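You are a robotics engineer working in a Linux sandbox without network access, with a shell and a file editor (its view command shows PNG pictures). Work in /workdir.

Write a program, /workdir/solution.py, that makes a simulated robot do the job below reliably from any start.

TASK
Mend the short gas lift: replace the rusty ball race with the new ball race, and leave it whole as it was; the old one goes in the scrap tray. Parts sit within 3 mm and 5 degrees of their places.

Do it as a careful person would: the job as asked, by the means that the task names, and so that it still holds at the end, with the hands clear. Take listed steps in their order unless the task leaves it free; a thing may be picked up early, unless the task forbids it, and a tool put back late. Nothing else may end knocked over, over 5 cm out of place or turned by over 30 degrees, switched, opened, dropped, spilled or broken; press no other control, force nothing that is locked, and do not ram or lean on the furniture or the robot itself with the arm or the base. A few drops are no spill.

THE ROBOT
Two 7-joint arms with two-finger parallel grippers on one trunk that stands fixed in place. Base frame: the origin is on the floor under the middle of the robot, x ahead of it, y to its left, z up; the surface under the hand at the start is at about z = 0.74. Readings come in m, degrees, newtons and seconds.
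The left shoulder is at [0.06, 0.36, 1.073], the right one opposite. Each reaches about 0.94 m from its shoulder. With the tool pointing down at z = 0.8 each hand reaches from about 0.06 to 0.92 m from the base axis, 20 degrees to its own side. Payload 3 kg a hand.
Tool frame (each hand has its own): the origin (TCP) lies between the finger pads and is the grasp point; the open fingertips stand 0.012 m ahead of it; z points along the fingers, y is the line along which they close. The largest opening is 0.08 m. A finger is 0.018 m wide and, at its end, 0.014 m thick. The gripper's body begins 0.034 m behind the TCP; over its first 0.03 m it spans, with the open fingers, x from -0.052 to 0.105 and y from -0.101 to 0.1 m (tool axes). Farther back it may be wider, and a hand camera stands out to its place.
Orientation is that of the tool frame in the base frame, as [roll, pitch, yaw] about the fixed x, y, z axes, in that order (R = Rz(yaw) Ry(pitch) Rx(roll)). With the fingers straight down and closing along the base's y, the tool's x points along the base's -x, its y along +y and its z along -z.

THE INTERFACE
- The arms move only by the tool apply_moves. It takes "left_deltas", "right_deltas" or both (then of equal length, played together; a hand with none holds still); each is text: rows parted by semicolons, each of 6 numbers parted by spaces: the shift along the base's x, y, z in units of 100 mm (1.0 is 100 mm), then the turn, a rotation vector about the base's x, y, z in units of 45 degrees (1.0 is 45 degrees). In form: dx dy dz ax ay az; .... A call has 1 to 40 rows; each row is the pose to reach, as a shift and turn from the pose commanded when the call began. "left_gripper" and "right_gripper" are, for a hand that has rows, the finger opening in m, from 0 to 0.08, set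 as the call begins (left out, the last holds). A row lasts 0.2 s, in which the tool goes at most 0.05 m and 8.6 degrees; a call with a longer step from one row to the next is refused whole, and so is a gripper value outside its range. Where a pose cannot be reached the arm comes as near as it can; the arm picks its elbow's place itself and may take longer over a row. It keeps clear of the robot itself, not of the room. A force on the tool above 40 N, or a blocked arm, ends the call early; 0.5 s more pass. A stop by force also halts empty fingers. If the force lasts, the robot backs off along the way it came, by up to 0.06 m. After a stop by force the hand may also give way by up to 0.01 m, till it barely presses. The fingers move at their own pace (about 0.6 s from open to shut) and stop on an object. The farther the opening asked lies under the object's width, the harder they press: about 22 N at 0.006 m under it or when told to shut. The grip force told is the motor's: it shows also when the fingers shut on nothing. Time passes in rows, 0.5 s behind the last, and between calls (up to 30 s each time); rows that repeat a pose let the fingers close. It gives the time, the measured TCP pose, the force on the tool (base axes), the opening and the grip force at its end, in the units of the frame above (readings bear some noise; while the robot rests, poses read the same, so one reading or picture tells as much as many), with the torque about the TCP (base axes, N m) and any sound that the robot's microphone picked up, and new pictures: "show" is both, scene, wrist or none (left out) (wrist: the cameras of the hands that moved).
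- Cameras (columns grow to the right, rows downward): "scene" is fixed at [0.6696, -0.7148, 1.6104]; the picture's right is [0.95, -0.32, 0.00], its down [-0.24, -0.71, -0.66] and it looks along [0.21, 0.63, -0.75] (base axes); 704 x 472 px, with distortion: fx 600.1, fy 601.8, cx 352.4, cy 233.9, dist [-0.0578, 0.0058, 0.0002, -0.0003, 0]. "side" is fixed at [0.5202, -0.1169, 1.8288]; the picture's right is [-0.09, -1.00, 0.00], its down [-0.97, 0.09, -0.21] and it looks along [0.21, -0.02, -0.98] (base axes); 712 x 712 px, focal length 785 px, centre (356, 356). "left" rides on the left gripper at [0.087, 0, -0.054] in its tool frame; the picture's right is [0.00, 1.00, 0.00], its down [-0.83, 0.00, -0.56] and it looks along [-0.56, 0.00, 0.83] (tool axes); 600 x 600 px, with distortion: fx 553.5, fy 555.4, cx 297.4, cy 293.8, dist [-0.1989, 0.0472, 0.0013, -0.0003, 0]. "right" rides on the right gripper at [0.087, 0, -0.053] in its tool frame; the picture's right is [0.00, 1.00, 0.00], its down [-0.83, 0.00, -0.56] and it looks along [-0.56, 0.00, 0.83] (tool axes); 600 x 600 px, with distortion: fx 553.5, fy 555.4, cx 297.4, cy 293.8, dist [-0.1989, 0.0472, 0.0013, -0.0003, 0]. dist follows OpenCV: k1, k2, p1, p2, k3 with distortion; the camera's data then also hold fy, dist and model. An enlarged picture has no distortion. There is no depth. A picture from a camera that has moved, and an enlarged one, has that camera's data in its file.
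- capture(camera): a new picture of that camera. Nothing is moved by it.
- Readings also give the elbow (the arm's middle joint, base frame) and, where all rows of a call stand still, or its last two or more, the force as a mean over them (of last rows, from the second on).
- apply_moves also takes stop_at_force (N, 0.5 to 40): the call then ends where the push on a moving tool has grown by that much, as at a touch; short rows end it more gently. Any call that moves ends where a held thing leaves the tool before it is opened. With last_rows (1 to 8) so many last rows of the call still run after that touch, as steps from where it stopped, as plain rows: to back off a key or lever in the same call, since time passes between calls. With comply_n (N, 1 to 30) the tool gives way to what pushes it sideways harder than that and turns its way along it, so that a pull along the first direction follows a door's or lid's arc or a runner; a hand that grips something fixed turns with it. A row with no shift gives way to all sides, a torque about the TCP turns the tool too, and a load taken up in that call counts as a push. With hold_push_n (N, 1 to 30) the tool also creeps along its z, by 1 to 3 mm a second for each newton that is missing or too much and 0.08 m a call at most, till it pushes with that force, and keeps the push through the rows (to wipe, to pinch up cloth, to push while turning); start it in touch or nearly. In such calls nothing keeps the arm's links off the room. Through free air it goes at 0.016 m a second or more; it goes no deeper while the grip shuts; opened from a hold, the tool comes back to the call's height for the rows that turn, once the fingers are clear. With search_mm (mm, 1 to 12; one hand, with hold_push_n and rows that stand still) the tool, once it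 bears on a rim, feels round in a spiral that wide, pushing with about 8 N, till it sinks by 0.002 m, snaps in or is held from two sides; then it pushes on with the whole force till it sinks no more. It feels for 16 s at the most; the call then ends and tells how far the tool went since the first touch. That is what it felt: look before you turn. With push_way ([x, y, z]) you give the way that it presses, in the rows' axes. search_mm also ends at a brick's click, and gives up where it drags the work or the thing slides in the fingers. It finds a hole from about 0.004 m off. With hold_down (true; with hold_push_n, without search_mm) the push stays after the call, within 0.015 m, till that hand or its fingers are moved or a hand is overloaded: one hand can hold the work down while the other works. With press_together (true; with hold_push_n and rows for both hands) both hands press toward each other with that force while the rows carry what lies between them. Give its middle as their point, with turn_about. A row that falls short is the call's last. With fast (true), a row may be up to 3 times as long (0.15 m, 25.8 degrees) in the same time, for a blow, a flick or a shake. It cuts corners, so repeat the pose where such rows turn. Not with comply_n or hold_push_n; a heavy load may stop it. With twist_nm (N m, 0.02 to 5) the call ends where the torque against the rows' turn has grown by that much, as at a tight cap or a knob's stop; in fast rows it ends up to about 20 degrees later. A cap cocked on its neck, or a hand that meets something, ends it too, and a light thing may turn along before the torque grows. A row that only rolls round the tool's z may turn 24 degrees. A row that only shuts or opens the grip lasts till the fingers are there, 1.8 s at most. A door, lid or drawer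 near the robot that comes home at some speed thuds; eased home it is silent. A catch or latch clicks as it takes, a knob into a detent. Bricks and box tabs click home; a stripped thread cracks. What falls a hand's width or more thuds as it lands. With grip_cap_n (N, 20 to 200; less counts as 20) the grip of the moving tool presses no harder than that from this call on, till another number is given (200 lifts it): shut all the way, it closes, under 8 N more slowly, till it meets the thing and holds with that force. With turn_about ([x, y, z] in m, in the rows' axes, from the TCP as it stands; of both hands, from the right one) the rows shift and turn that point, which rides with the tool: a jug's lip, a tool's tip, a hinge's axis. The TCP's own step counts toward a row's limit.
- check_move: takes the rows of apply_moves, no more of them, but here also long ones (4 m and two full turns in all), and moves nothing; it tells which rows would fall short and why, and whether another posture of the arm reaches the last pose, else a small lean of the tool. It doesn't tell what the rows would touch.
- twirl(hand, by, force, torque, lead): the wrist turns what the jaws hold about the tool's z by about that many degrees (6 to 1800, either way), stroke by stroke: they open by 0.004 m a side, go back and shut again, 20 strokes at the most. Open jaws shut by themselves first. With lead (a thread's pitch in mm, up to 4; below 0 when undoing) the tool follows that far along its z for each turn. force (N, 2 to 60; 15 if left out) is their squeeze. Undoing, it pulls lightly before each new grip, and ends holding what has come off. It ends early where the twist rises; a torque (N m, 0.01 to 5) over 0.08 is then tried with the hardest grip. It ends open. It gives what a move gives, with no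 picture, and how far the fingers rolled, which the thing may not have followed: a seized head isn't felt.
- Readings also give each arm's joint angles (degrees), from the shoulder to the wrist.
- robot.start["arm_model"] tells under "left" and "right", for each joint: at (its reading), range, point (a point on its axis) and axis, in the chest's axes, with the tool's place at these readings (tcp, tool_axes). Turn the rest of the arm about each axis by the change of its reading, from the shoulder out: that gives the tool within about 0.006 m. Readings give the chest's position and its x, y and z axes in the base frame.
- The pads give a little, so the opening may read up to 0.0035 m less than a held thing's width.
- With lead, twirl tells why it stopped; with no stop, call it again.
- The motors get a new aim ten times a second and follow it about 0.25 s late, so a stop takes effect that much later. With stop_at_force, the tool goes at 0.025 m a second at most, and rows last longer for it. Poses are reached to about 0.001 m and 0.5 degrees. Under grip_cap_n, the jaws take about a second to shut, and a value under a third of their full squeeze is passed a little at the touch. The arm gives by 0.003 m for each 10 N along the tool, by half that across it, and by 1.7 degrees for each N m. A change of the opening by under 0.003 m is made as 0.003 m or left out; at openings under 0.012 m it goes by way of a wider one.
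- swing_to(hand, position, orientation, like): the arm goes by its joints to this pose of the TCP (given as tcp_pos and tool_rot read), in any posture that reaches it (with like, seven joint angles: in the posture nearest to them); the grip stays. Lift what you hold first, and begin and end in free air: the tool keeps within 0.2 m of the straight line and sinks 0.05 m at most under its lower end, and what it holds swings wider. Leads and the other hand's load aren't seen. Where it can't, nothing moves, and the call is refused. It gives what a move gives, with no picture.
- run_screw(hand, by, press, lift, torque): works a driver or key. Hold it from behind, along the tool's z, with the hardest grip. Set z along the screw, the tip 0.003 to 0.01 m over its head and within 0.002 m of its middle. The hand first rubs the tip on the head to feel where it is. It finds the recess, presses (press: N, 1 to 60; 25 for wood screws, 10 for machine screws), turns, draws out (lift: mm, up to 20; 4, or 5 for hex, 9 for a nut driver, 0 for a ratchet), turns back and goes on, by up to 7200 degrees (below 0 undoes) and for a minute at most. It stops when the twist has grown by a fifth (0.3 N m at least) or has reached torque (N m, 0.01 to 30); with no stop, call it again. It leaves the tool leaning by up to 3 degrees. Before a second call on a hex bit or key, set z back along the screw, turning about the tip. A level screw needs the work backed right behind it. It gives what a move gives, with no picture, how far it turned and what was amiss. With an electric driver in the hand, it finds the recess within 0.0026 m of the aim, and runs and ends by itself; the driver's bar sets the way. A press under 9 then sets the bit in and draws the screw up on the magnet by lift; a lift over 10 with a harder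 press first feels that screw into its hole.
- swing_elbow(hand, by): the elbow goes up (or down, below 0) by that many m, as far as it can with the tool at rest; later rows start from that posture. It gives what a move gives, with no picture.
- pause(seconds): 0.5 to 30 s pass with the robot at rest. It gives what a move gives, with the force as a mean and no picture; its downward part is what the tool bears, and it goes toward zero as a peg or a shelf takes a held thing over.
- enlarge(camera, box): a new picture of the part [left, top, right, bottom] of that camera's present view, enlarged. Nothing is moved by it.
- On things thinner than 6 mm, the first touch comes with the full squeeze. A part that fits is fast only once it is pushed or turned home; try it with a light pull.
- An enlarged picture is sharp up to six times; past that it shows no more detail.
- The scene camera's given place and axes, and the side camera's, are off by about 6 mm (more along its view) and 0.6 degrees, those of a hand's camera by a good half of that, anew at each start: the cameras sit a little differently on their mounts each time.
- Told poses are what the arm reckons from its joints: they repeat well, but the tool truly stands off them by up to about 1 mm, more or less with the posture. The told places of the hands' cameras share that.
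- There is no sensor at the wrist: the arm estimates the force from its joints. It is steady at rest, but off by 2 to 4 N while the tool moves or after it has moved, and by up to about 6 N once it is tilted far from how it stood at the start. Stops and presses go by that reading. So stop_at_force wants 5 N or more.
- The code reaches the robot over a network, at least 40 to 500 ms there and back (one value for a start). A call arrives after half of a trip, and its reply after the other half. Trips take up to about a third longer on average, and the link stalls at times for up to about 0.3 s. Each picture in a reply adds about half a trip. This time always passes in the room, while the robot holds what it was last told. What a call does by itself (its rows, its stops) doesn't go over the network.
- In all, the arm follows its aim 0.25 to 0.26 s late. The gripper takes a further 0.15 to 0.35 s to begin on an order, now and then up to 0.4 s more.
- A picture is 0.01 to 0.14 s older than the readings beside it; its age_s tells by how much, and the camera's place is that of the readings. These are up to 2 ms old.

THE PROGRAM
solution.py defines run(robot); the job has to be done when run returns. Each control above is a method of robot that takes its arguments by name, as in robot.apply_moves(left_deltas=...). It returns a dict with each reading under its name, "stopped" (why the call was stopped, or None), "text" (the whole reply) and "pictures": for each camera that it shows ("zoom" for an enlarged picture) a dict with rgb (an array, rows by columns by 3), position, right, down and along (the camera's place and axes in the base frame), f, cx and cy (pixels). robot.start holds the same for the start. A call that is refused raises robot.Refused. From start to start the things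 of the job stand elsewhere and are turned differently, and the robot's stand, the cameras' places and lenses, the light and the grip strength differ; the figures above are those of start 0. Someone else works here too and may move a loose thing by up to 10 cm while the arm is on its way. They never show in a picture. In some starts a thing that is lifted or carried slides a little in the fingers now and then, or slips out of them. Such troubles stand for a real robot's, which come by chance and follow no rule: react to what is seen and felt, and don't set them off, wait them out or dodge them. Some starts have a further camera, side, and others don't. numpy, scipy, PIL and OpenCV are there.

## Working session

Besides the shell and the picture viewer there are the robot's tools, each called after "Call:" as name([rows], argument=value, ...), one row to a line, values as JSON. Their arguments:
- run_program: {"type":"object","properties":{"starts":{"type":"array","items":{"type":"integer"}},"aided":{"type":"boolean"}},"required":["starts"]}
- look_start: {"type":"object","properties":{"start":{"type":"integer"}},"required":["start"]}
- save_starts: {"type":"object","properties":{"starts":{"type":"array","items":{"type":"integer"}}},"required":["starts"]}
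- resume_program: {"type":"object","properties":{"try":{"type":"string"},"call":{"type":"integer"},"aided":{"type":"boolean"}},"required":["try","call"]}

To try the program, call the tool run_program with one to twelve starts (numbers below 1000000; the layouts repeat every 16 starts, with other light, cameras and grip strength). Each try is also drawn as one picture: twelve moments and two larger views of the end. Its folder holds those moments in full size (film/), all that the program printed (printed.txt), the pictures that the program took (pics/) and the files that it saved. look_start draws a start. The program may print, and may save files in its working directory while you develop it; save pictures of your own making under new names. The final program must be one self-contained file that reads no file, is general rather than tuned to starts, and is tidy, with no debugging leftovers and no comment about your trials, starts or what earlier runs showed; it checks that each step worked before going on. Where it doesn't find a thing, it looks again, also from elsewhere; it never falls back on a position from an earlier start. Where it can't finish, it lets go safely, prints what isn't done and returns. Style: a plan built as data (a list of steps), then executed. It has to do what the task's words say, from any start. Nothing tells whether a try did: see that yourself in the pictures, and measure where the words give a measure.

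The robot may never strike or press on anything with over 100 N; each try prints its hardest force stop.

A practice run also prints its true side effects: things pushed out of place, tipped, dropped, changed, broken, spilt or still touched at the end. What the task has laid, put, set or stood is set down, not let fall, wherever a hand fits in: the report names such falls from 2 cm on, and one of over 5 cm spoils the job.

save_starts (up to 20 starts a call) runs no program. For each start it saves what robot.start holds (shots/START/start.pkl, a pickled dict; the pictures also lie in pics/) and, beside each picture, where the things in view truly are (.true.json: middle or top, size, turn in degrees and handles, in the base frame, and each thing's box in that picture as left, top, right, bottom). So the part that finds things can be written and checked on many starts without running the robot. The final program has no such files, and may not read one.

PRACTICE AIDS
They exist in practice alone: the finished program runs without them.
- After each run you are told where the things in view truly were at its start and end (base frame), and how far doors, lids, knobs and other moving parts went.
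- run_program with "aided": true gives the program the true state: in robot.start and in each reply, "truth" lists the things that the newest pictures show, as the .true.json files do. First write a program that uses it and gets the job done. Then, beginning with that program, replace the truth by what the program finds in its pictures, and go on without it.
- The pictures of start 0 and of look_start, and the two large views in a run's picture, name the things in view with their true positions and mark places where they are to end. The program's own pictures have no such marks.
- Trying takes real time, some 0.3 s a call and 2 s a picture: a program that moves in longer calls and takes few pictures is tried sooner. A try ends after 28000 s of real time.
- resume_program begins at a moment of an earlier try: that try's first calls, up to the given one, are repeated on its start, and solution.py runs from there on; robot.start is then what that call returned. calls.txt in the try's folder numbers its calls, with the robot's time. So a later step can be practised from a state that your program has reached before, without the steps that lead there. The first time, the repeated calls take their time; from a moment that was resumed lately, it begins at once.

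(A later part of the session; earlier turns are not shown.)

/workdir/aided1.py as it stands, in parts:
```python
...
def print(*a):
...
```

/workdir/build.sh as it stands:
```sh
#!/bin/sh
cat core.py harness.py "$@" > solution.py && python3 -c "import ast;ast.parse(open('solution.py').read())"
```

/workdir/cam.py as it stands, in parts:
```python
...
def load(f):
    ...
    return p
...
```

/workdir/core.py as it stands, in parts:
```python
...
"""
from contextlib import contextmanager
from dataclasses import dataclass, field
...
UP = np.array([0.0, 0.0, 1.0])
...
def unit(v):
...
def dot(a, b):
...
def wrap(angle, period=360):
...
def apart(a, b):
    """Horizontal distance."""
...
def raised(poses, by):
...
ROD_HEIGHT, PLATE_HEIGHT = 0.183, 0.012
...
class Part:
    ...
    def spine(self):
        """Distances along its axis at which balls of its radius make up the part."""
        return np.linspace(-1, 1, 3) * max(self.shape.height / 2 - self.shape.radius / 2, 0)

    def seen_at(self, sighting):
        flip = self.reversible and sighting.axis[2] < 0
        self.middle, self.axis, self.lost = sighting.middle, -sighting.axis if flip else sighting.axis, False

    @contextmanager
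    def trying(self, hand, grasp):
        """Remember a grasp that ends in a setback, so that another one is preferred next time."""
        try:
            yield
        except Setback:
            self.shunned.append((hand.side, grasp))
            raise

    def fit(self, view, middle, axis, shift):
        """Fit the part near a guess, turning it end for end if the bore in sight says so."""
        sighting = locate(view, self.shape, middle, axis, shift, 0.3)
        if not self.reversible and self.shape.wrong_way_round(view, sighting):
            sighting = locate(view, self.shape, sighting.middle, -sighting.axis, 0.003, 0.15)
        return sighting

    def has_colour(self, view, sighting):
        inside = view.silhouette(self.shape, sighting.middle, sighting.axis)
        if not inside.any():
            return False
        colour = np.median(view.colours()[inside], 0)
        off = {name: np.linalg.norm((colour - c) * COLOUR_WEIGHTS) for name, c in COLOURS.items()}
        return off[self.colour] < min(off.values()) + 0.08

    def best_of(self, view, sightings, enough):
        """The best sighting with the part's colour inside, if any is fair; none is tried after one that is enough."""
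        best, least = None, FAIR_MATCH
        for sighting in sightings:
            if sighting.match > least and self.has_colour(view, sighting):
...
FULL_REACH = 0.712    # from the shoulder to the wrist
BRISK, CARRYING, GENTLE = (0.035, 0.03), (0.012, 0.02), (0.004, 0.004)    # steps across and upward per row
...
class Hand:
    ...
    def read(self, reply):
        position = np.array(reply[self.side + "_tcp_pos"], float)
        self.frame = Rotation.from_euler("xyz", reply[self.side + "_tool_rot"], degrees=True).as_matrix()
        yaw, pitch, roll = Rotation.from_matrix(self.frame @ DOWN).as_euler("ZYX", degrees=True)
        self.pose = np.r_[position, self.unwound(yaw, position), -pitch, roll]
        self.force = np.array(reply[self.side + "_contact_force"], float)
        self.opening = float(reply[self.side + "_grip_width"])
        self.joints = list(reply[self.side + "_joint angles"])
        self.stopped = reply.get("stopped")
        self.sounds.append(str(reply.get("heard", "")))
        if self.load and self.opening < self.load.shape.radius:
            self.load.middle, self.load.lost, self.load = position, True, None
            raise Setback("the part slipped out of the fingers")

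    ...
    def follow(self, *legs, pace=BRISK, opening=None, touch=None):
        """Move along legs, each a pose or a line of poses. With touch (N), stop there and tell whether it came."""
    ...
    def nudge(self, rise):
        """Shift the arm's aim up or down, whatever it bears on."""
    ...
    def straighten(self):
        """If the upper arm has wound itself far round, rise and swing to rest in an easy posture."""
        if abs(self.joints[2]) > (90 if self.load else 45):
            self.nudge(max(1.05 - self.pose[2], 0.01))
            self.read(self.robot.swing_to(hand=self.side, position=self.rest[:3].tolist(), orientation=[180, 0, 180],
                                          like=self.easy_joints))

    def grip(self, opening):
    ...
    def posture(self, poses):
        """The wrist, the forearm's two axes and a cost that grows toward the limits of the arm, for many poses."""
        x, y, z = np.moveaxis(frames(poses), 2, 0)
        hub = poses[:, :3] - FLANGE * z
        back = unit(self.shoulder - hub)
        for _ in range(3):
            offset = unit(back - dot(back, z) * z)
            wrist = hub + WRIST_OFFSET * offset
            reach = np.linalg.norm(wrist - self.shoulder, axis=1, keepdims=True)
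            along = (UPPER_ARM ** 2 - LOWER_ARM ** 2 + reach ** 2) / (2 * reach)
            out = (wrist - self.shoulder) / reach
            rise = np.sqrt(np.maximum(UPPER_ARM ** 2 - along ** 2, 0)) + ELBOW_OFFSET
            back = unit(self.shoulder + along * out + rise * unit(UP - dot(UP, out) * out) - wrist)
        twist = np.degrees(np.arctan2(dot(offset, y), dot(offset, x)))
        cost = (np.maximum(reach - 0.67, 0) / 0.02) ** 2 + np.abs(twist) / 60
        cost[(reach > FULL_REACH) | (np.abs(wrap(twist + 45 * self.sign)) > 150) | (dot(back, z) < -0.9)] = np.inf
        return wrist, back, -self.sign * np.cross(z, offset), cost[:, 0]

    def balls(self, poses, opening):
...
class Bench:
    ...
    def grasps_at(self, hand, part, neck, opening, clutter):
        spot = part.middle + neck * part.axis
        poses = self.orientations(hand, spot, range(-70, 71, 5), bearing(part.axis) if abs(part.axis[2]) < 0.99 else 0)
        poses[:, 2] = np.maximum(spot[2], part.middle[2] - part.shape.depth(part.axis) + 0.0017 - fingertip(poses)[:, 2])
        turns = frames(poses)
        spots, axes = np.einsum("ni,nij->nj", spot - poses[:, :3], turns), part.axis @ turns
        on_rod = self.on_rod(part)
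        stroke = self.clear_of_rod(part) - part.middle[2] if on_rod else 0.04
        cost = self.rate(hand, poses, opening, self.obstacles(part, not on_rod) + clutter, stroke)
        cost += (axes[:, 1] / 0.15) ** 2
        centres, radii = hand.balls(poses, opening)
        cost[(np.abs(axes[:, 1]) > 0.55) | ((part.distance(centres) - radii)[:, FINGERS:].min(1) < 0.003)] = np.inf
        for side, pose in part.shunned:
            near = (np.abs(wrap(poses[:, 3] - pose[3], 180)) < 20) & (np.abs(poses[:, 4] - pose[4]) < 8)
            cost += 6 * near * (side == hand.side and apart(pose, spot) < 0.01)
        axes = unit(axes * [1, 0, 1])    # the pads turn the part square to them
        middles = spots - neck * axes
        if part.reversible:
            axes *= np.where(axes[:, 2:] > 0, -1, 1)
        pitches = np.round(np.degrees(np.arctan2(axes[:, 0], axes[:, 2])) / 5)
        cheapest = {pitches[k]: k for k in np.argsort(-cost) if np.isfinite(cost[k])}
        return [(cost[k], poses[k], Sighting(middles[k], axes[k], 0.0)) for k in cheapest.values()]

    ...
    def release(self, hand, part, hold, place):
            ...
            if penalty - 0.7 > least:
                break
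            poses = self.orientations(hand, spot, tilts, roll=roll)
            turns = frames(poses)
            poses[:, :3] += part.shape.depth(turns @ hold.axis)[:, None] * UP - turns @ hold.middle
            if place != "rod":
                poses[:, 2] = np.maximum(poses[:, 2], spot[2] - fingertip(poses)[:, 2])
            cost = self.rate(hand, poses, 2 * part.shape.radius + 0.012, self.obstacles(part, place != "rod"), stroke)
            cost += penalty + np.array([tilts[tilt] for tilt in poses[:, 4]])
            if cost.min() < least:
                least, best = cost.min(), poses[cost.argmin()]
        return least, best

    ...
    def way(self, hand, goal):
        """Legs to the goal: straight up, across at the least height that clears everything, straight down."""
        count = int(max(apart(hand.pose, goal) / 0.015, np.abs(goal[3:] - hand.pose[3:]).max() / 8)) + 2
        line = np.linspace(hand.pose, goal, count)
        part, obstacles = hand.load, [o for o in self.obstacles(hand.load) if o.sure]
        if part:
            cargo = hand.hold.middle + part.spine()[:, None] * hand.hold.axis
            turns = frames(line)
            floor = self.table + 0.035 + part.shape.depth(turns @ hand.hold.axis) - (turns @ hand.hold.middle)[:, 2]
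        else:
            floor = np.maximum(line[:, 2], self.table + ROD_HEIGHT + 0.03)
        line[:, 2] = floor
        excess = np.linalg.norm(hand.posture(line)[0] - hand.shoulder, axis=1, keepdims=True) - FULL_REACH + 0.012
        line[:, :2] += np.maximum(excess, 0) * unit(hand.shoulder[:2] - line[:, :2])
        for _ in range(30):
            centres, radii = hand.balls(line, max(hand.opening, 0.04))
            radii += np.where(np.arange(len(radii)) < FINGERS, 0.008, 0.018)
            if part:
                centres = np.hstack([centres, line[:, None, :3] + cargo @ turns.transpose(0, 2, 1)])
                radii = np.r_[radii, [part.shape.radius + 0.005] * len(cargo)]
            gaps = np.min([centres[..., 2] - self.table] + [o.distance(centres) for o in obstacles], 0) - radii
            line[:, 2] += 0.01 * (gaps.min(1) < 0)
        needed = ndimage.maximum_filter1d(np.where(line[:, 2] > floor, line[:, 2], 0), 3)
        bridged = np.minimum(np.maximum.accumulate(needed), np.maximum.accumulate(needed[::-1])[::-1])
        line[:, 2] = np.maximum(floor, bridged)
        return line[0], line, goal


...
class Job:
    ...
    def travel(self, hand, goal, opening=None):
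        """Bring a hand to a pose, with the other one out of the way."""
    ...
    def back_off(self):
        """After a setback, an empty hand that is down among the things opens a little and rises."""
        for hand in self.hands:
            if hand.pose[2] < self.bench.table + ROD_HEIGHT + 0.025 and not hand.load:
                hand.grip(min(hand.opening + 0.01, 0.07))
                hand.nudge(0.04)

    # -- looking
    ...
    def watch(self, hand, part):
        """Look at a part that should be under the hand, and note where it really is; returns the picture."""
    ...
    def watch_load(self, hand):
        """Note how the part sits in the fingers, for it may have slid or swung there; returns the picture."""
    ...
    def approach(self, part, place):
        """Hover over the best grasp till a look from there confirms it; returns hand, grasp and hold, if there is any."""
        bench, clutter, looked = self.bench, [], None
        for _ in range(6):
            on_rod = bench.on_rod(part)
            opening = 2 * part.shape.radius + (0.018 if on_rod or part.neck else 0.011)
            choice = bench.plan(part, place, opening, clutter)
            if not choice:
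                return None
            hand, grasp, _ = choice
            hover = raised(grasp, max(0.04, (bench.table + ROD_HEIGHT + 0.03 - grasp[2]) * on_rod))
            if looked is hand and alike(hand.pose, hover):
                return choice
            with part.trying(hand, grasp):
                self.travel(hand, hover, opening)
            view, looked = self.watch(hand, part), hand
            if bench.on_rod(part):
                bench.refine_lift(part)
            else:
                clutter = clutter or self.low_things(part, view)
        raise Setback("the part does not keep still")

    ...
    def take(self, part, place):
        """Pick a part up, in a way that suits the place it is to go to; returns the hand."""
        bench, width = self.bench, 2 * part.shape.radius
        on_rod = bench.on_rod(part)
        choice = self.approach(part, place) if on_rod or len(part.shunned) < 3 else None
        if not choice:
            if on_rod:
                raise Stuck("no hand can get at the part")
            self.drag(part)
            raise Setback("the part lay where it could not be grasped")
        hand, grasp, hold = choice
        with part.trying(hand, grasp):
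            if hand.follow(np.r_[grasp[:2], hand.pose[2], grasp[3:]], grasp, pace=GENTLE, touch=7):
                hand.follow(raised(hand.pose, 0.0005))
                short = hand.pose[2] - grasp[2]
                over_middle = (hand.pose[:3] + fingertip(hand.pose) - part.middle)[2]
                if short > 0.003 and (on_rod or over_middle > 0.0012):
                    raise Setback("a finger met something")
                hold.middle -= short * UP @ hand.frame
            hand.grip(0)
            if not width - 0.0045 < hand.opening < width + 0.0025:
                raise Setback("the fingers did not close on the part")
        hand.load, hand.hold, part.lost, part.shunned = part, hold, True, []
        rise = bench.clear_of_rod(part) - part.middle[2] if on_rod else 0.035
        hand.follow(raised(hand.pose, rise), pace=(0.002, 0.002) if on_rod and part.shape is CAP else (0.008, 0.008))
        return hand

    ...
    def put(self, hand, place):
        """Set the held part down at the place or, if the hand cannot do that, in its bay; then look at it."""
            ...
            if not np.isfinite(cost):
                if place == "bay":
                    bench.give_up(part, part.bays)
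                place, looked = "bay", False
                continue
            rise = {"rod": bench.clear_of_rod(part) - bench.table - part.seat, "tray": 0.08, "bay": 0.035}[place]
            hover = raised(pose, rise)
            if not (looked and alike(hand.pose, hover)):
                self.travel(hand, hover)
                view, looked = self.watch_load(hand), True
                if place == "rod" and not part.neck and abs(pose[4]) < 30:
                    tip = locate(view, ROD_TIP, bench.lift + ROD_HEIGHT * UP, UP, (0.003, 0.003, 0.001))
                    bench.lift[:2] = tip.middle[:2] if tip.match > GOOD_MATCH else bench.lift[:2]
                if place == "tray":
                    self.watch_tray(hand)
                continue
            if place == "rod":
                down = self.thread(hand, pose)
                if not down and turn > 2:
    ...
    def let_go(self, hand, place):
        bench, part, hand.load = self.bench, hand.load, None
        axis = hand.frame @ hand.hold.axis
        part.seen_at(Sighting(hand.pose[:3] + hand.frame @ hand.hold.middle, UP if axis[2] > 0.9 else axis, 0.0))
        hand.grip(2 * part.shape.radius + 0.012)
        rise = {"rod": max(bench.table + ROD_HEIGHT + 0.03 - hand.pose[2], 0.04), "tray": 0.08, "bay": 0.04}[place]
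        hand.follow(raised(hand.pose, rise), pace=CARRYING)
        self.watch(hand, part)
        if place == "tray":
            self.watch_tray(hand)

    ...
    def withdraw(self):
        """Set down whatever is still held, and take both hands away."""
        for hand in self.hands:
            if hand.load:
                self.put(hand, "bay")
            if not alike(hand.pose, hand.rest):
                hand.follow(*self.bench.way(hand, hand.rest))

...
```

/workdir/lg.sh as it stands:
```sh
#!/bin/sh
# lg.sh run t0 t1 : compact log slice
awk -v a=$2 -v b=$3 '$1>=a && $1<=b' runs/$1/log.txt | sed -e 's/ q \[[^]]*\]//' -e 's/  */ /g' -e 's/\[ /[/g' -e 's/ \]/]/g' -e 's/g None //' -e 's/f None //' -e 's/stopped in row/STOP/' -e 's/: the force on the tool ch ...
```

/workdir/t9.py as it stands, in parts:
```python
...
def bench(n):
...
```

```bash
cd /workdir && cp core.py core_v4.py && python3 - <<'EOF'
s=open('core.py').read()
def rep(a,b,n=1):
    global s
    assert s.count(a)==n,(s.count(a),a)
    s=s.replace(a,b)
rep('''        if self.load and self.opening < self.load.shape.radius:
''','''        if self.load and (self.opening < 2 * self.load.shape.radius - 0.007 or "left the tool" in str(self.stopped)):
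''')
rep('''        cost[(reach > FULL_REACH) | (np.abs(wrap(twist + 45 * self.sign)) > 150) | (dot(back, z) < -0.9)] = np.inf
        return wrist, back, -self.sign * np.cross(z, offset), cost[:, 0]
''','''        bent_up = dot(unit(z - dot(z, back) * back), unit(UP - dot(UP, back) * back)) > 0.15
        cost[(reach > FULL_REACH) | (np.abs(wrap(twist + 45 * self.sign)) > 150) | (dot(back, z) < -0.9) | bent_up] = np.inf
        return wrist, back, -self.sign * np.cross(z, offset), cost[:, 0]

    def drawn_in(self, poses):
        """The poses, shifted toward the shoulder where they are out of reach."""
        excess = np.linalg.norm(self.posture(poses)[0] - self.shoulder, axis=1, keepdims=True) - FULL_REACH + 0.012
        return np.c_[poses[:, :2] + np.maximum(excess, 0) * unit(self.shoulder[:2] - poses[:, :2]), poses[:, 2:]]
''')
rep('''        excess = np.linalg.norm(hand.posture(line)[0] - hand.shoulder, axis=1, keepdims=True) - FULL_REACH + 0.012
        line[:, :2] += np.maximum(excess, 0) * unit(hand.shoulder[:2] - line[:, :2])
        for _ in range(30):
''','''        for _ in range(30):
            line = hand.drawn_in(line)
''')
rep('''        line[:, 2] = np.maximum(floor, bridged)
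''','''        line[:, 2] = np.maximum(floor, bridged)
        line = hand.drawn_in(line)
''')
rep('''    @contextmanager
    def trying(self, hand, grasp):
        """Remember a grasp that ends in a setback, so that another one is preferred next time."""
        try:
            yield
        except Setback:
            self.shunned.append((hand.side, grasp))
            raise
''','''    @contextmanager
    def trying(self, hand, pose):
        """Remember a pose that ends in a setback, so that another one is preferred next time."""
        try:
            yield
        except Setback:
            self.shunned.append((hand, pose))
            raise

    def dislike(self, hand, poses):
        """A cost for each of the poses that is like one that has failed."""
        cost = np.zeros(len(poses))
        for other, pose in self.shunned:
            similar = (np.abs(wrap(poses[:, 3] - pose[3], 180)) < 20) & (np.abs(poses[:, 4] - pose[4]) < 8)
            cost += 6 * (similar & (apart(poses, pose) < 0.01) & (other is hand))
        return cost

    def failures(self):
        """How often it was reached for in vain where it is now."""
        return sum(apart(pose, self.middle) < 0.01 + self.neck for _, pose in self.shunned)
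''')
rep('''        cost += (axes[:, 1] / 0.15) ** 2
''','''        cost += (axes[:, 1] / 0.15) ** 2 + part.dislike(hand, poses)
''')
rep('''        for side, pose in part.shunned:
            near = (np.abs(wrap(poses[:, 3] - pose[3], 180)) < 20) & (np.abs(poses[:, 4] - pose[4]) < 8)
            cost += 6 * near * (side == hand.side and apart(pose, spot) < 0.01)
''','')
rep('''            cost += penalty + np.array([tilts[tilt] for tilt in poses[:, 4]])
''','''            cost += penalty + np.array([tilts[tilt] for tilt in poses[:, 4]]) + part.dislike(hand, poses)
''')
rep('''                self.travel(hand, hover, opening)
            view, looked = self.watch(hand, part), hand
''','''                self.travel(hand, hover, opening)
                view, looked = self.watch(hand, part), hand
''')
rep('''if on_rod or len(part.shunned) < 3 else None''','''if on_rod or part.failures() < 3 else None''')
rep('''                self.travel(hand, hover)
                view, looked = self.watch_load(hand), True
''','''                with part.trying(hand, pose):
                    self.travel(hand, hover)
                view, looked = self.watch_load(hand), True
''')
rep('''        bench, part, hand.load = self.bench, hand.load, None
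''','''        bench, part, hand.load = self.bench, hand.load, None
        part.shunned = []
''')
open('core.py','w').write(s)
EOF
python3 t12.py 'runs/0[01][09]_*' 2>&1 | tail -40
```

```text
0 [ 0.12 -0.02] False r0/0>45/0:0 r45/0>0/0:-0 r0/0>15/0:-0 r15/0>15/0:-1 l0/0>0/0:1 r0/15>15/15:6 r0/0>15/0:0 r15/0>15/0:-1 r15/0>15/0:-1 r45/0>15/0:-0
1 [0.02 0.19] False r0/0>0/0:-1 r0/0>0/0:-1 l0/0>0/0:-1 r0/0>0/0:-1 l-29/-15>60/-15:9 r0/0>0/0:1 r0/0>0/0:-1 l-15/0>-29/0:0 r0/0>0/0:-1 r0/0>0/0:-1
11 [ 0.12 -0.03] False r0/0>45/0:-0 r45/0>0/0:-0 r0/0>15/0:0 r15/0>14/0:-1 l0/0>0/0:-0 r14/0>15/0:-0 r14/0>15/0:-1 r15/0>15/0:-1 r15/0>15/0:-1 r45/0>15/0:-0
3 [0.02 0.17] False r0/0>0/0:-1 r0/0>0/0:-1 l0/0>0/0:-1 r0/0>0/0:-1 l-30/-20>75/-20:8 r15/20>30/20:6 r0/0>30/0:0 l-14/0>-30/0:0 r30/0>30/0:-1 r29/0>30/0:-1
4 [ 0.12 -0.03] False l0/0>-30/0:0 r0/0>0/0:-1 l-29/5>-30/5:2 r0/0>0/0:-1 l-29/0>-30/0:-1 r-15/0>0/0:0 r0/0>0/0:-1 l-30/5>-29/5:2 r0/0>0/0:-1 l-30/0>-29/0:-1
8 [0.13 0.03] False r30/5>0/5:1 r30/5>0/5:1 l0/0>0/0:3 l0/0>0/0:-1 l0/0>0/0:-1 r15/20>30/20:6 l0/0>0/0:-1 l0/0>0/0:-0 r15/5>30/5:2 r30/5>30/5:1
10 [ 0.13 -0.02] False r0/0>45/0:0 r45/0>0/0:-0 r0/0>30/0:1 r30/0>29/0:-1 l0/0>0/0:1 r30/0>30/0:-1 r29/0>30/0:-1 r30/0>30/0:-0 r30/0>30/0:-1 r45/0>30/0:-0
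12 [ 0.13 -0.03] False r0/0>0/0:-1 r0/0>45/0:-0 r30/10>29/10:3 r30/0>0/0:0 l0/0>0/0:-1 r14/15>30/15:5 r0/0>30/0:0 r29/5>30/5:3 r45/0>30/0:-1 r29/0>30/0:-1
13 [0.13 0.04] False r0/0>0/0:-1 l0/0>-30/0:0 l-30/5>-29/5:1 r0/0>0/0:-1 l-30/0>-29/0:-1 r0/0>0/0:-1 r0/0>0/0:-1 l-29/5>-30/5:1 l-30/0>-30/0:-1 r0/0>0/0:-1
14 [ 0.12 -0.03] False r0/0>45/0:-0 r45/0>44/0:-1 r30/10>30/10:3 r30/0>0/0:0 l0/0>0/0:-1 r0/0>0/0:-1 r0/0>0/0:-1 r30/10>30/10:3 r14/0>30/0:0 r45/0>30/0:-1
15 [ 0.12 -0.03] False r0/0>45/0:-0 r45/0>45/0:-0 r45/5>45/5:1 r45/0>45/0:-1 l0/0>0/0:-1 r15/15>30/15:6 r15/0>30/0:0 r30/5>30/5:0 r30/0>30/0:-1 r45/0>30/0:-1
2 [ 0.12 -0.03] False r0/0>45/0:-0 r45/0>44/0:-0 r45/5>44/5:1 r45/0>45/0:-1 l0/0>0/0:-1 r15/15>30/15:7 l0/0>0/0:-0 r29/10>30/10:1 r0/0>30/0:0 r45/0>30/0:-1
5 [0.12 0.05] False r0/0>0/0:-1 l0/0>-14/0:-0 l-15/0>-15/0:-1 r0/0>0/0:-1 l-15/0>-15/0:-1 r15/10>30/10:3 r15/0>30/0:0 l-15/0>-15/0:-1 l-14/0>-15/0:-1 r30/0>30/0:-1
6 [ 0.12 -0.02] False l0/0>-29/0:0 r0/0>0/0:-1 l-30/5>-30/5:2 r0/0>0/0:-1 l-30/0>-29/0:-1 r0/0>0/0:-1 r0/0>0/0:-1 l-30/5>-30/5:2 r0/0>0/0:-1 l-29/0>-30/0:-1
7 [ 0.12 -0.04] False r0/0>44/0:0 r45/0>0/0:-0 r0/5>30/5:2 r30/0>30/0:-1 l0/0>0/0:-0 r30/0>30/0:-1 r30/0>30/0:-1 r30/5>30/5:1 r30/0>30/0:-1 r44/0>30/0:-0
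9 [0.13 0.04] False l0/0>-29/0:0 r0/0>0/0:-1 l-30/5>-29/5:1 r0/0>0/0:-1 l-30/0>-29/0:-1 r15/20>30/20:7 r0/0>30/0:0 l-29/5>-30/5:1 r30/0>30/0:-1 l-29/0>-30/0:-1
```

```bash
cd /workdir && time python3 t13.py 010_start14 010_start7 2>&1 | tail -12; cp core.py /tmp/core_new.py; cp core_v4.py core.py; python3 t13.py 010_start14 010_start7 2>&1 | tail -12; cp /tmp/core_new.py core.py
```

```text
010_start14 tube lie {'rod': 37, 'X': 1, 'up': 1, 'drag': 2, 'lie': 1} 21s
010_start14 cap lie {'lie': 9, 'rod': 33, 'drag': 9, 'X': 2} 17s
010_start14 cap down {'lie': 44, 'drag': 6, 'X': 1, 'down': 1} 43s
010_start14 upper washer lie {'rod': 41, 'drag': 9, 'X': 3} 19s
010_start14 upper washer up {'rod': 45, 'drag': 2, 'X': 1} 17s
010_start7 tube lie {'rod': 38, 'X': 2, 'lie': 4} 16s
010_start7 cap lie {'rod': 31, 'lie': 10, 'drag': 7, 'X': 3} 19s
010_start7 cap down {'lie': 45, 'drag': 5, 'down': 1, 'X': 1} 38s
010_start7 upper washer lie {'rod': 35, 'drag': 8} 13s
010_start7 upper washer up {'rod': 36, 'X': 4, 'drag': 5} 13s
010_start14 tube lie {'rod': 37, 'X': 1, 'up': 1, 'drag': 2, 'lie': 1} 23s
010_start14 cap lie {'lie': 9, 'rod': 33, 'drag': 9, 'X': 2} 20s
010_start14 cap down {'lie': 44, 'drag': 6, 'X': 1, 'down': 1} 42s
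010_start14 upper washer lie {'rod': 41, 'drag': 9, 'X': 3} 19s
010_start14 upper washer up {'rod': 45, 'drag': 2, 'X': 1} 17s
010_start7 tube lie {'rod': 38, 'X': 2, 'lie': 4} 16s
010_start7 cap lie {'rod': 32, 'lie': 9, 'drag': 7, 'X': 3} 18s
010_start7 cap down {'lie': 45, 'drag': 5, 'down': 1, 'X': 1} 41s
010_start7 upper washer lie {'rod': 35, 'drag': 8} 12s
010_start7 upper washer up {'rod': 36, 'X': 4, 'drag': 5} 11s
real	3m45.134s
user	3m42.813s
sys	0m1.600s
```

```bash
cd /workdir && cat > solution.py <<'EOF'
def show(k,r):
    print(k,r['t'],r['right_tcp_pos'],r['right_tool_rot'],r['right_joint angles'],r['right_elbow'],r['right_grip_width'],r.get('stopped'))
def run(robot):
    show('start',robot.start)
    r=robot.swing_elbow(hand='right',by=0.1); show('elbow',r); print(r['text'][:300])
    r=robot.apply_moves(right_deltas='; '.join('0 0 %.2f 0 0 0'%(0.1*(k+1)) for k in range(22))); show('up',r)
    r=robot.swing_to(hand='right',position=[0.45,-0.38,1.15],orientation=[180,0,180],like=[6,-31,-8,137,-4,74,1]); show('swing',r); print(r['text'][:300])
EOF
```

```text
(no output)
```

Call:
resume_program(try="013_start125", call=31)

```text
start 125: the program ran to its end; ended at 71 s after 3 calls; force stops 0; side effects: none; picture: runs/014_start125/film.png
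truly, at the start (base frame, m): ball race middle [0.752, -0.096, 0.752], turned -84.0 degrees; outer tube middle [0.665, 0.025, 0.852], turned -90.0 degrees; thrust washer middle [0.665, 0.025, 0.908], turned -90.0 degrees; retaining cap middle [0.665, 0.025, 0.92], turned -90.0 degrees; scrap tray top [0.725, 0.225, 0.744], turned -90.0 degrees
truly, at the end (base frame, m): ball race middle [0.752, -0.096, 0.752], turned -84.0 degrees; outer tube middle [0.665, 0.025, 0.852], turned -90.0 degrees; thrust washer middle [0.665, 0.025, 0.908], turned -90.0 degrees; retaining cap middle [0.549, -0.306, 0.747], turned -76.0 degrees; scrap tray top [0.725, 0.225, 0.744], turned -90.0 degrees
start 62.9 [0.8254, -0.0263, 0.8278] [179.3, -69.9, 45.3] [-2.2, 93.7, 43.9, 33.6, -126.1, -20.6, -113.5] [0.373, -0.315, 0.9931] 0.0209 stopped in row 10 (right hand): the arm was blocked; the commanded pose is now the measured one
elbow 64.3 [0.8264, -0.0271, 0.8302] [179.0, -70.1, 45.6] [-3.0, 93.5, 44.9, 35.0, -125.7, -20.0, -115.3] [0.3751, -0.3181, 0.9959] 0.0209 None
t: 64.3
left_tcp_pos: [0.4495, 0.3795, 1.1508]
left_tool_rot: [-180.0, 0.1, -179.9]
left_contact_force: [1.7, 0.2, -1.1]
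left_wrist_torque: [0.13, 0.03, -0.07]
left_grip_width: 0.08
left_finger_force: 0.0
left_joint angles: [-7.9, -30.6, 4.2, 137.0, 2.2, 73.6, -4.8]
left_elbow: [-0.028, 0.3409, 1.38
up 67.6 [0.8258, -0.0267, 0.9703] [179.4, -70.0, 45.2] [-10.0, 71.2, 43.3, 57.0, -123.8, -15.0, -107.5] [0.3829, -0.36, 1.1179] 0.0 stopped in row 15 (right hand): the held thing left the tool; the commanded pose is now the measured one
swing 71.3 [0.4497, -0.3802, 1.1502] [-179.9, 0.0, 179.8] [5.8, -30.8, -7.3, 137.0, -4.0, 73.6, 0.9] [-0.0298, -0.3801, 1.3858] 0.0 None
t: 71.3
left_tcp_pos: [0.4498, 0.3795, 1.1507]
left_tool_rot: [-180.0, 0.0, -179.9]
left_contact_force: [1.6, 0.1, -0.9]
left_wrist_torque: [0.12, 0.14, -0.01]
left_grip_width: 0.08
left_finger_force: 0.0
left_joint angles: [-7.9, -30.6, 4.2, 137.0, 2.2, 73.6, -4.8]
left_elbow: [-0.028, 0.342, 1.387
```

```bash
cd /workdir && python3 - <<'EOF'
s=open('core.py').read()
def rep(a,b,n=1):
    global s
    assert s.count(a)==n,(s.count(a),a)
    s=s.replace(a,b)
rep('from contextlib import contextmanager','from contextlib import contextmanager, suppress')
rep('''        """If the upper arm has wound itself far round, rise and swing to rest in an easy posture."""
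        if abs(self.joints[2]) > (90 if self.load else 45):
''','''        """If the upper arm has wound itself far round or the wrist has flipped, swing to rest in an easy posture."""
        if abs(self.joints[2]) > (90 if self.load else 45) or self.joints[5] < 5:
''')
rep('''        """After a setback, an empty hand that is down among the things opens a little and rises."""
        for hand in self.hands:
            if hand.pose[2] < self.bench.table + ROD_HEIGHT + 0.025 and not hand.load:
                hand.grip(min(hand.opening + 0.01, 0.07))
                hand.nudge(0.04)
''','''        """After a setback, a hand that is down among the things rises; an empty one first opens a little."""
        for hand in self.hands:
            if hand.pose[2] < self.bench.table + ROD_HEIGHT + 0.025:
                if not hand.load:
                    hand.grip(min(hand.opening + 0.01, 0.07))
                hand.nudge(0.04)
''')
rep('''        """Set down whatever is still held, and take both hands away."""
        for hand in self.hands:
            if hand.load:
                self.put(hand, "bay")
''','''        """Set down whatever is still held, in its bay or else right where it is, and take both hands away."""
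        for hand in self.hands:
            if hand.load:
                with suppress(Setback):
                    self.put(hand, "bay")
            if hand.load:
                hand.follow(raised(hand.pose, self.bench.table - hand.pose[2]), pace=GENTLE, touch=6)
                self.let_go(hand, "bay")
''')
open('core.py','w').write(s)
EOF
./build.sh
```

```text
(no output)
```

Call:
run_program(starts=[200,201,202,203,204,205,206,207,208,209,210,211])

```text
start 200: the program ran to its end; ended at 382 s after 182 calls; force stops 0; side effects: none; picture: runs/015_start200/film.png
truly, at the start (base frame, m): ball race middle [0.833, -0.07, 0.752], turned 105.0 degrees; outer tube middle [0.715, 0.075, 0.852], turned -90.0 degrees; thrust washer middle [0.715, 0.075, 0.908], turned -90.0 degrees; retaining cap middle [0.715, 0.075, 0.92], turned -90.0 degrees; scrap tray top [0.775, 0.275, 0.744], turned -90.0 degrees
truly, at the end (base frame, m): ball race middle [0.715, 0.075, 0.89], turned 104.0 degrees; outer tube middle [0.714, 0.074, 0.852], turned -90.0 degrees; thrust washer middle [0.715, 0.075, 0.908], turned -113.0 degrees; retaining cap middle [0.715, 0.075, 0.92], turned -89.0 degrees; rusty ball race middle [0.773, 0.275, 0.748], turned -91.0 degrees; scrap tray top [0.775, 0.275, 0.744], turned -90.0 degrees
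 377.7 found rusty race [0.7734 0.2773 0.7484] [0. 0. 1.] 1s
The gas lift is whole again with the new race; the rusty one is in the scrap tray.
 382.1 end cpu 31

start 201: the program ran to its end; ended at 453 s after 205 calls; force stops 0; side effects: none; picture: runs/015_start201/film.png
truly, at the start (base frame, m): ball race middle [0.865, -0.133, 0.752], turned -21.0 degrees; outer tube middle [0.665, 0.025, 0.852], turned -90.0 degrees; thrust washer middle [0.665, 0.025, 0.908], turned -90.0 degrees; retaining cap middle [0.665, 0.025, 0.92], turned -90.0 degrees; scrap tray top [0.725, 0.225, 0.744], turned -90.0 degrees
truly, at the end (base frame, m): ball race middle [0.665, 0.025, 0.89], turned -21.0 degrees; outer tube middle [0.665, 0.025, 0.852], turned -90.0 degrees; thrust washer middle [0.665, 0.025, 0.908], turned -114.0 degrees; retaining cap middle [0.665, 0.025, 0.92], turned -159.0 degrees; rusty ball race middle [0.724, 0.225, 0.748], turned -90.0 degrees; scrap tray top [0.725, 0.225, 0.744], turned -90.0 degrees
 368.9 SETBACK the part slipped out of the fingers
 378.1 found cap [ 0.6942 -0.222   0.7459] [0. 0. 1.] 6s
 447.2 found rusty race [0.7236 0.227  0.7484] [0. 0. 1.] 1s
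The gas lift is whole again with the new race; the rusty one is in the scrap tray.
 452.4 end cpu 40

start 202: the program ran to its end; ended at 321 s after 176 calls; force stops 0; side effects: none; picture: runs/015_start202/film.png
truly, at the start (base frame, m): ball race middle [0.747, -0.281, 0.752], turned 67.0 degrees; outer tube middle [0.665, -0.125, 0.852], turned -90.0 degrees; thrust washer middle [0.665, -0.125, 0.908], turned -90.0 degrees; retaining cap middle [0.665, -0.125, 0.92], turned -90.0 degrees; scrap tray top [0.725, 0.075, 0.744], turned -90.0 degrees; scrap tray middle [0.725, 0.075, 0.753], turned -90.0 degrees
truly, at the end (base frame, m): ball race middle [0.665, -0.125, 0.89], turned 67.0 degrees; outer tube middle [0.664, -0.125, 0.852], turned -75.0 degrees; thrust washer middle [0.665, -0.125, 0.908], turned -144.0 degrees; retaining cap middle [0.665, -0.125, 0.92], turned -45.0 degrees; rusty ball race middle [0.724, 0.074, 0.748], turned -90.0 degrees; scrap tray top [0.725, 0.075, 0.744], turned -90.0 degrees
 317.4 found rusty race [0.7254 0.0727 0.7495] [0. 0. 1.] 1s
The gas lift is whole again with the new race; the rusty one is in the scrap tray.
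 321.0 end cpu 30

start 203: the program ran to its end; ended at 383 s after 202 calls; force stops 0; side effects: none; picture: runs/015_start203/film.png
truly, at the start (base frame, m): ball race middle [0.822, -0.276, 0.755], turned -70.0 degrees; outer tube middle [0.665, -0.075, 0.852], turned -90.0 degrees; thrust washer middle [0.665, -0.075, 0.908], turned -90.0 degrees; retaining cap middle [0.665, -0.075, 0.92], turned -90.0 degrees; scrap tray top [0.725, 0.125, 0.744], turned -90.0 degrees
truly, at the end (base frame, m): ball race middle [0.665, -0.075, 0.89], turned -84.0 degrees; outer tube middle [0.664, -0.075, 0.852], turned -75.0 degrees; thrust washer middle [0.665, -0.075, 0.908], turned -129.0 degrees; retaining cap middle [0.665, -0.075, 0.92], turned -120.0 degrees; rusty ball race middle [0.725, 0.126, 0.748], turned -89.0 degrees; scrap tray top [0.725, 0.125, 0.744], turned -90.0 degrees
 293.7 SETBACK the part slipped out of the fingers
 302.2 found top washer [ 0.681  -0.3234  0.7421] [0. 0. 1.] 1s
 378.8 found rusty race [0.7277 0.1281 0.7492] [0. 0. 1.] 1s
The gas lift is whole again with the new race; the rusty one is in the scrap tray.
 382.6 end cpu 34

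start 204: the program ran to its end; ended at 336 s after 179 calls; force stops 0; side effects: none; picture: runs/015_start204/film.png
truly, at the start (base frame, m): ball race middle [0.856, -0.182, 0.752], turned 88.0 degrees; outer tube middle [0.665, -0.025, 0.852], turned -90.0 degrees; thrust washer middle [0.665, -0.025, 0.908], turned -90.0 degrees; retaining cap middle [0.665, -0.025, 0.92], turned -90.0 degrees; scrap tray top [0.725, 0.175, 0.744], turned -90.0 degrees
truly, at the end (base frame, m): ball race middle [0.665, -0.025, 0.89], turned 100.0 degrees; outer tube middle [0.665, -0.025, 0.852], turned -60.0 degrees; thrust washer middle [0.665, -0.025, 0.908], turned -81.0 degrees; retaining cap middle [0.665, -0.025, 0.92], turned -120.0 degrees; rusty ball race middle [0.724, 0.174, 0.748], turned -90.0 degrees; scrap tray top [0.725, 0.175, 0.744], turned -90.0 degrees
 326.4 found rusty race [0.7259 0.1749 0.7496] [0. 0. 1.] 7s
The gas lift is whole again with the new race; the rusty one is in the scrap tray.
 335.9 end cpu 37

start 205: the program ran to its end; ended at 234 s after 93 calls; force stops 0; side effects: gl cap on the floor; picture: runs/015_start205/film.png
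truly, at the start (base frame, m): ball race middle [0.752, -0.096, 0.752], turned -84.0 degrees; outer tube middle [0.665, 0.025, 0.852], turned -90.0 degrees; thrust washer middle [0.665, 0.025, 0.908], turned -90.0 degrees; retaining cap middle [0.665, 0.025, 0.92], turned -90.0 degrees; scrap tray top [0.725, 0.225, 0.744], turned -90.0 degrees; scrap tray middle [0.725, 0.225, 0.753], turned -90.0 degrees
truly, at the end (base frame, m): ball race middle [0.752, -0.096, 0.752], turned -84.0 degrees; outer tube middle [0.665, 0.025, 0.852], turned -90.0 degrees; thrust washer middle [0.665, 0.025, 0.908], turned -90.0 degrees; retaining cap middle [0.817, 0.233, 0.011], turned 128.0 degrees; scrap tray top [0.725, 0.225, 0.744], turned -90.0 degrees
  50.0 SETBACK the part slipped out of the fingers
 230.6 STUCK the part is nowhere to be seen
Could not pull the cap off: the part is nowhere to be seen.
Not done: pull the cap off; take the top washer off; take the outer tube off; take the upper washer off; put the rusty race in the scrap tray; fit the new race; fit the upper washer; fit the outer tube; fit the top washer; set the cap on the rod; press the cap home; see that the rusty race is still in the tray
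 233.5 end cpu 122

start 206: the program ran to its end; ended at 350 s after 187 calls; force stops 0; side effects: none; picture: runs/015_start206/film.png
truly, at the start (base frame, m): ball race middle [0.773, -0.195, 0.752], turned -112.0 degrees; outer tube middle [0.665, -0.025, 0.852], turned -90.0 degrees; thrust washer middle [0.665, -0.025, 0.908], turned -90.0 degrees; retaining cap middle [0.665, -0.025, 0.92], turned -90.0 degrees; scrap tray top [0.725, 0.175, 0.744], turned -90.0 degrees; scrap tray middle [0.725, 0.175, 0.753], turned -90.0 degrees
truly, at the end (base frame, m): ball race middle [0.665, -0.026, 0.89], turned -113.0 degrees; outer tube middle [0.665, -0.025, 0.852], turned -60.0 degrees; thrust washer middle [0.665, -0.025, 0.908], turned -89.0 degrees; retaining cap middle [0.665, -0.025, 0.92], turned -121.0 degrees; rusty ball race middle [0.724, 0.175, 0.748], turned -90.0 degrees; scrap tray top [0.725, 0.175, 0.744], turned -90.0 degrees
 346.3 found rusty race [0.7244 0.1779 0.7482] [0. 0. 1.] 1s
The gas lift is whole again with the new race; the rusty one is in the scrap tray.
 350.2 end cpu 32

start 207: the program ran to its end; ended at 473 s after 225 calls; force stops 0; side effects: none; picture: runs/015_start207/film.png
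truly, at the start (base frame, m): ball race middle [0.867, -0.19, 0.752], turned -77.0 degrees; outer tube middle [0.665, -0.025, 0.852], turned -90.0 degrees; thrust washer middle [0.665, -0.025, 0.908], turned -90.0 degrees; retaining cap middle [0.665, -0.025, 0.92], turned -90.0 degrees; scrap tray top [0.725, 0.175, 0.744], turned -90.0 degrees; scrap tray middle [0.725, 0.175, 0.753], turned -90.0 degrees
truly, at the end (base frame, m): ball race middle [0.665, -0.025, 0.89], turned -76.0 degrees; outer tube middle [0.664, -0.025, 0.852], turned -60.0 degrees; thrust washer middle [0.665, -0.025, 0.908], turned -120.0 degrees; retaining cap middle [0.665, -0.025, 0.92], turned -89.0 degrees; rusty ball race middle [0.724, 0.175, 0.748], turned -91.0 degrees; scrap tray top [0.725, 0.175, 0.744], turned -90.0 degrees
 142.8 SETBACK the part slipped out of the fingers
 148.5 found upper washer [ 0.6648 -0.0242  0.8982] [0. 0. 1.] 2s
 166.8 SETBACK the part slipped out of the fingers
 172.6 found upper washer [ 0.6644 -0.0242  0.8985] [0. 0. 1.] 2s
 298.0 SETBACK the part slipped out of the fingers
 307.0 found upper washer [ 0.7267 -0.2021  0.7495] [0. 0. 1.] 1s
 313.1 SETBACK the part is not where it was
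 330.0 found upper washer [ 0.7786 -0.1935  0.7519] [0. 0. 1.] 1s
 468.3 found rusty race [0.7254 0.175  0.7483] [0. 0. 1.] 1s
The gas lift is whole again with the new race; the rusty one is in the scrap tray.
 472.8 end cpu 51

start 208: the program ran to its end; ended at 340 s after 186 calls; force stops 0; side effects: none; picture: runs/015_start208/film.png
truly, at the start (base frame, m): ball race middle [0.882, -0.292, 0.752], turned 151.0 degrees; outer tube middle [0.665, -0.125, 0.852], turned -90.0 degrees; thrust washer middle [0.665, -0.125, 0.908], turned -90.0 degrees; retaining cap middle [0.665, -0.125, 0.92], turned -90.0 degrees; scrap tray top [0.725, 0.075, 0.744], turned -90.0 degrees
truly, at the end (base frame, m): ball race middle [0.665, -0.125, 0.89], turned 146.0 degrees; outer tube middle [0.664, -0.125, 0.852], turned -75.0 degrees; thrust washer middle [0.665, -0.125, 0.908], turned -159.0 degrees; retaining cap middle [0.665, -0.125, 0.92], turned -30.0 degrees; rusty ball race middle [0.723, 0.075, 0.748], turned -95.0 degrees; scrap tray top [0.725, 0.075, 0.744], turned -90.0 degrees
 173.1 SETBACK the part is not where it was
 188.1 found new race [ 0.8663 -0.2669  0.7534] [0. 0. 1.] 1s
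 336.6 found rusty race [0.7241 0.0743 0.7478] [0. 0. 1.] 1s
The gas lift is whole again with the new race; the rusty one is in the scrap tray.
 340.2 end cpu 38

start 209: the program ran to its end; ended at 417 s after 174 calls; force stops 0; side effects: none; picture: runs/015_start209/film.png
truly, at the start (base frame, m): ball race middle [0.796, -0.126, 0.752], turned 69.0 degrees; outer tube middle [0.665, 0.025, 0.852], turned -90.0 degrees; thrust washer middle [0.665, 0.025, 0.908], turned -90.0 degrees; retaining cap middle [0.665, 0.025, 0.92], turned -90.0 degrees; scrap tray top [0.772, 0.065, 0.744], turned 98.0 degrees
truly, at the end (base frame, m): ball race middle [0.665, 0.024, 0.89], turned 69.0 degrees; outer tube middle [0.665, 0.025, 0.852], turned -91.0 degrees; thrust washer middle [0.665, 0.025, 0.908], turned -90.0 degrees; retaining cap middle [0.665, 0.025, 0.92], turned -90.0 degrees; rusty ball race middle [0.768, 0.081, 0.748], turned -9.0 degrees; scrap tray top [0.772, 0.065, 0.744], turned 98.0 degrees
 411.2 found rusty race [0.7686 0.0806 0.7472] [0. 0. 1.] 1s
The gas lift is whole again with the new race; the rusty one is in the scrap tray.
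 417.0 end cpu 31

start 210: the program ran to its end; ended at 410 s after 191 calls; force stops 0; side effects: none; picture: runs/015_start210/film.png
truly, at the start (base frame, m): ball race middle [0.874, -0.194, 0.752], turned -25.0 degrees; outer tube middle [0.665, -0.025, 0.852], turned -90.0 degrees; thrust washer middle [0.665, -0.025, 0.908], turned -90.0 degrees; retaining cap middle [0.665, -0.025, 0.92], turned -90.0 degrees; scrap tray top [0.725, 0.175, 0.744], turned -90.0 degrees; scrap tray middle [0.725, 0.175, 0.753], turned -90.0 degrees
truly, at the end (base frame, m): ball race middle [0.665, -0.026, 0.89], turned -23.0 degrees; outer tube middle [0.664, -0.025, 0.852], turned -63.0 degrees; thrust washer middle [0.665, -0.025, 0.908], turned -115.0 degrees; retaining cap middle [0.665, -0.025, 0.92], turned -121.0 degrees; rusty ball race middle [0.724, 0.176, 0.748], turned -87.0 degrees; scrap tray top [0.725, 0.175, 0.744], turned -90.0 degrees
 158.0 SETBACK the part slipped out of the fingers
 166.6 found upper washer [ 0.6598 -0.0944  0.7442] [0. 0. 1.] 1s
 404.9 found rusty race [0.7235 0.1777 0.748 ] [0. 0. 1.] 1s
The gas lift is whole again with the new race; the rusty one is in the scrap tray.
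 409.7 end cpu 33

start 211: the program ran to its end; ended at 381 s after 188 calls; force stops 0; side effects: none; picture: runs/015_start211/film.png
truly, at the start (base frame, m): ball race middle [0.844, -0.091, 0.752], turned 151.0 degrees; outer tube middle [0.665, 0.075, 0.852], turned -90.0 degrees; thrust washer middle [0.665, 0.075, 0.908], turned -90.0 degrees; retaining cap middle [0.665, 0.075, 0.92], turned -90.0 degrees; scrap tray top [0.795, 0.104, 0.744], turned -19.0 degrees
truly, at the end (base frame, m): ball race middle [0.665, 0.074, 0.89], turned 151.0 degrees; outer tube middle [0.664, 0.075, 0.852], turned -90.0 degrees; thrust washer middle [0.665, 0.075, 0.908], turned -90.0 degrees; retaining cap middle [0.665, 0.075, 0.92], turned -90.0 degrees; rusty ball race middle [0.794, 0.102, 0.748], turned 14.0 degrees; scrap tray top [0.795, 0.104, 0.744], turned -19.0 degrees
 216.3 SETBACK the part is not where it was
 232.5 found upper washer [ 0.6443 -0.2438  0.7433] [0. 0. 1.] 1s
 372.2 found rusty race [0.7937 0.1021 0.7461] [0. 0. 1.] 5s
The gas lift is whole again with the new race; the rusty one is in the scrap tray.
 380.6 end cpu 44
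```

```bash
cd /workdir; ./lg.sh 015_start205 30 62 200 | head -40; for d in runs/009_* runs/010_* runs/015_*; do grep -B1 "slipped out" $d/log.txt | grep -v -E "^--|SETBACK" | sed -e 's/ q \[[^]]*\]//' -e 's/  */ /g' | cut -c1-170 | sed -e "s|^|${d#runs/} |"; done
```

```text
 37.0 r n 21 g 0.039999999999999994 [0.6637 0.0258 0.9662] [-180. -0. 180.] F [0.5, -0.8, 0.3] w 0.04 
 37.0 fit v10 CAP [0.6653 0.025 0.9204] [0. 0. 1.] m 0.63 d [1.3 -1. -0.1] col [0.84 -0.11 -0.97] 0.3s
 37.0 plan cap bay right [0.6653 0.025 0.9266 0. 0. 0.] 0.0s
 40.2 r n 11 f 7 [0.6656 0.025 0.9274] [-180. -0. 180.] F [0.2, -0.3, 0.5] w 0.04 
 41.4 r n 1 g 0.0 [0.6655 0.0246 0.9274] [180. 0. 180.] F [0.0, -1.1, 0.9] w 0.021 
 42.3 r n 2 [0.6655 0.0246 0.9274] [180. 0. 180.] F [-0.1, -1.4, 0.8] w 0.021 
 45.7 r n 14 [0.6655 0.0256 0.9532] [180. 0. -180.] F [-0.6, 0.2, -0.2] w 0.021 pop 
 45.7 PUT cap bay bay [0.688 -0.26 0.74]
 45.7 fit v11 CAP [0.6656 0.0254 0.9463] [-0. -0. 1.] m 0.53 d [0.1 -0.2 -0.7] col [0.75 -0.08 -1.1] 0.3s
 50.0 r n 30 [0.6781 -0.1386 0.8339] [180. 0. -180.] F [-0.2, -0.5, 0.1] w 0.0 STOP 18 (right hand): the held thing left the tool; the commanded pose is now th thud 
 50.0 SETBACK the part slipped out of the fingers
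 51.1 r n 1 g 0.01 [0.6782 -0.1386 0.8339] [180. 0. -180.] F [0.4, 0.5, 1.5] w 0.01 thud, thud 
 52.5 r n 4 [0.6779 -0.1389 0.8743] [180. 0. -180.] F [-1.0, 1.1, -0.6] w 0.01 
 52.5 SEARCH cap [0.6781 -0.1386 0.8339]
 57.6 r n 10 g 0.08 [0.5705 -0.0993 1.1001] [-180. -0. -180.] F [-0.6, -0.3, -0.4] w 0.08 
 57.6 suspect v12 0.034 [0.764 0.182 0.7455]
 57.6 suspect v12 0.024 [0.742 0.174 0.7455]
 57.6 suspect v12 0.012 [0.998 0.008 0.7455]
 60.0 r n 7 g 0.08 [0.7096 -0.2001 1.0997] [-180. -15. -180.] F [0.4, 0.5, 0.4] w 0.08 
 60.0 suspect v13 0.010 [0.71 -0.018 0.7455]
 60.0 suspect v13 0.010 [0.998 -0.014 0.7455]
 60.0 suspect v13 0.009 [0.92 -0.456 0.7455]
010_start10  225.3 r n 5 g None f None [ 0.7213 -0.4529 0.7902] [ 180. -0. -165.] F [0.7, 0.7, -0.5] w 0.0 stopped in row 5 (right hand): the held thing left the tool; the commanded 
010_start10  310.6 r n 31 g None f None [ 0.6992 -0.2204 0.9192] [-180. -0. -150.] F [-0.9, -1.0, -1.8] w 0.0 stopped in row 22 (right hand): the held thing left the tool; the comman
010_start10  335.0 r n 16 g None f None [ 0.6831 -0.183 0.94 ] [-180. -5. 150.] F [0.9, 1.2, 0.4] w 0.0 stopped in row 10 (right hand): the held thing left the tool; the commanded po
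010_start13  113.0 r n 29 g None f None [ 0.6767 -0.1118 0.8827] [ 180. 0. -150.] F [-0.2, 1.3, 0.7] w 0.0 stopped in row 16 (right hand): the held thing left the tool; the commanded
010_start14  136.4 r n 30 g None f None [ 0.6861 -0.2836 0.8718] [-180. 0. 180.] F [0.5, 1.2, 1.2] w 0.0146 stopped in row 26 (right hand): the held thing left the tool; the commande
010_start14  271.0 r n 24 g None f None [ 0.6943 -0.0712 0.9505] [ 180. -0. -135.] F [2.7, 1.1, 1.9] w 0.0 stopped in row 19 (right hand): the held thing left the tool; the commanded
010_start14  638.9 r n 5 g None f None [ 0.6883 -0.325 0.8724] [-180. 0. -135.] F [1.8, 1.4, 0.2] w 0.0 stopped in row 5 (right hand): the held thing left the tool; the commanded pos
010_start2  72.4 r n 5 g None f None [ 0.665 -0.0256 0.9485] [-180. 0. -150.] F [-1.0, -3.3, -0.1] w 0.0 stopped in row 5 (right hand): the held thing left the tool; the commanded p
010_start7  231.1 r n 5 g None f None [ 0.6409 -0.2115 0.7888] [-180. 0. -180.] F [0.0, 0.1, -0.7] w 0.0 stopped in row 5 (right hand): the held thing left the tool; the commanded p
015_start201  368.9 r n 30 g None f None [ 0.6825 -0.196 0.7895] [-180. -0. -180.] F [-0.8, 0.4, 1.2] w 0.0 stopped in row 7 (right hand): the held thing left the tool; the commanded 
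015_start203  293.7 r n 31 g None f None [ 0.6824 -0.302 0.7891] [-180. -0. -150.] F [2.1, 1.3, 1.6] w 0.0 stopped in row 7 (right hand): the held thing left the tool; the commanded p
015_start205  50.0 r n 30 g None f None [ 0.6781 -0.1386 0.8339] [ 180. 0. -180.] F [-0.2, -0.5, 0.1] w 0.0 stopped in row 18 (right hand): the held thing left the tool; the commanded
015_start207  142.8 r n 6 g None f None [ 0.6643 -0.0261 0.9531] [-180. -0. -150.] F [-0.3, -0.6, -1.0] w 0.0 stopped in row 6 (right hand): the held thing left the tool; the commande
015_start207  166.8 r n 34 g None f None [ 0.6645 -0.0254 0.9547] [ 180. 0. -180.] F [0.6, 1.1, -0.4] w 0.0 stopped in row 1 (right hand): the held thing left the tool; the commanded 
015_start207  298.0 r n 33 g None f None [ 0.7203 -0.1856 0.7901] [ 180. 0. -180.] F [1.1, -1.3, -1.5] w 0.0 stopped in row 14 (right hand): the held thing left the tool; the commande
015_start210  158.0 r n 34 g None f None [ 0.6905 -0.0984 0.9337] [ 180. -0. -150.] F [-2.5, -1.2, -0.9] w 0.0 stopped in row 8 (right hand): the held thing left the tool; the command
```

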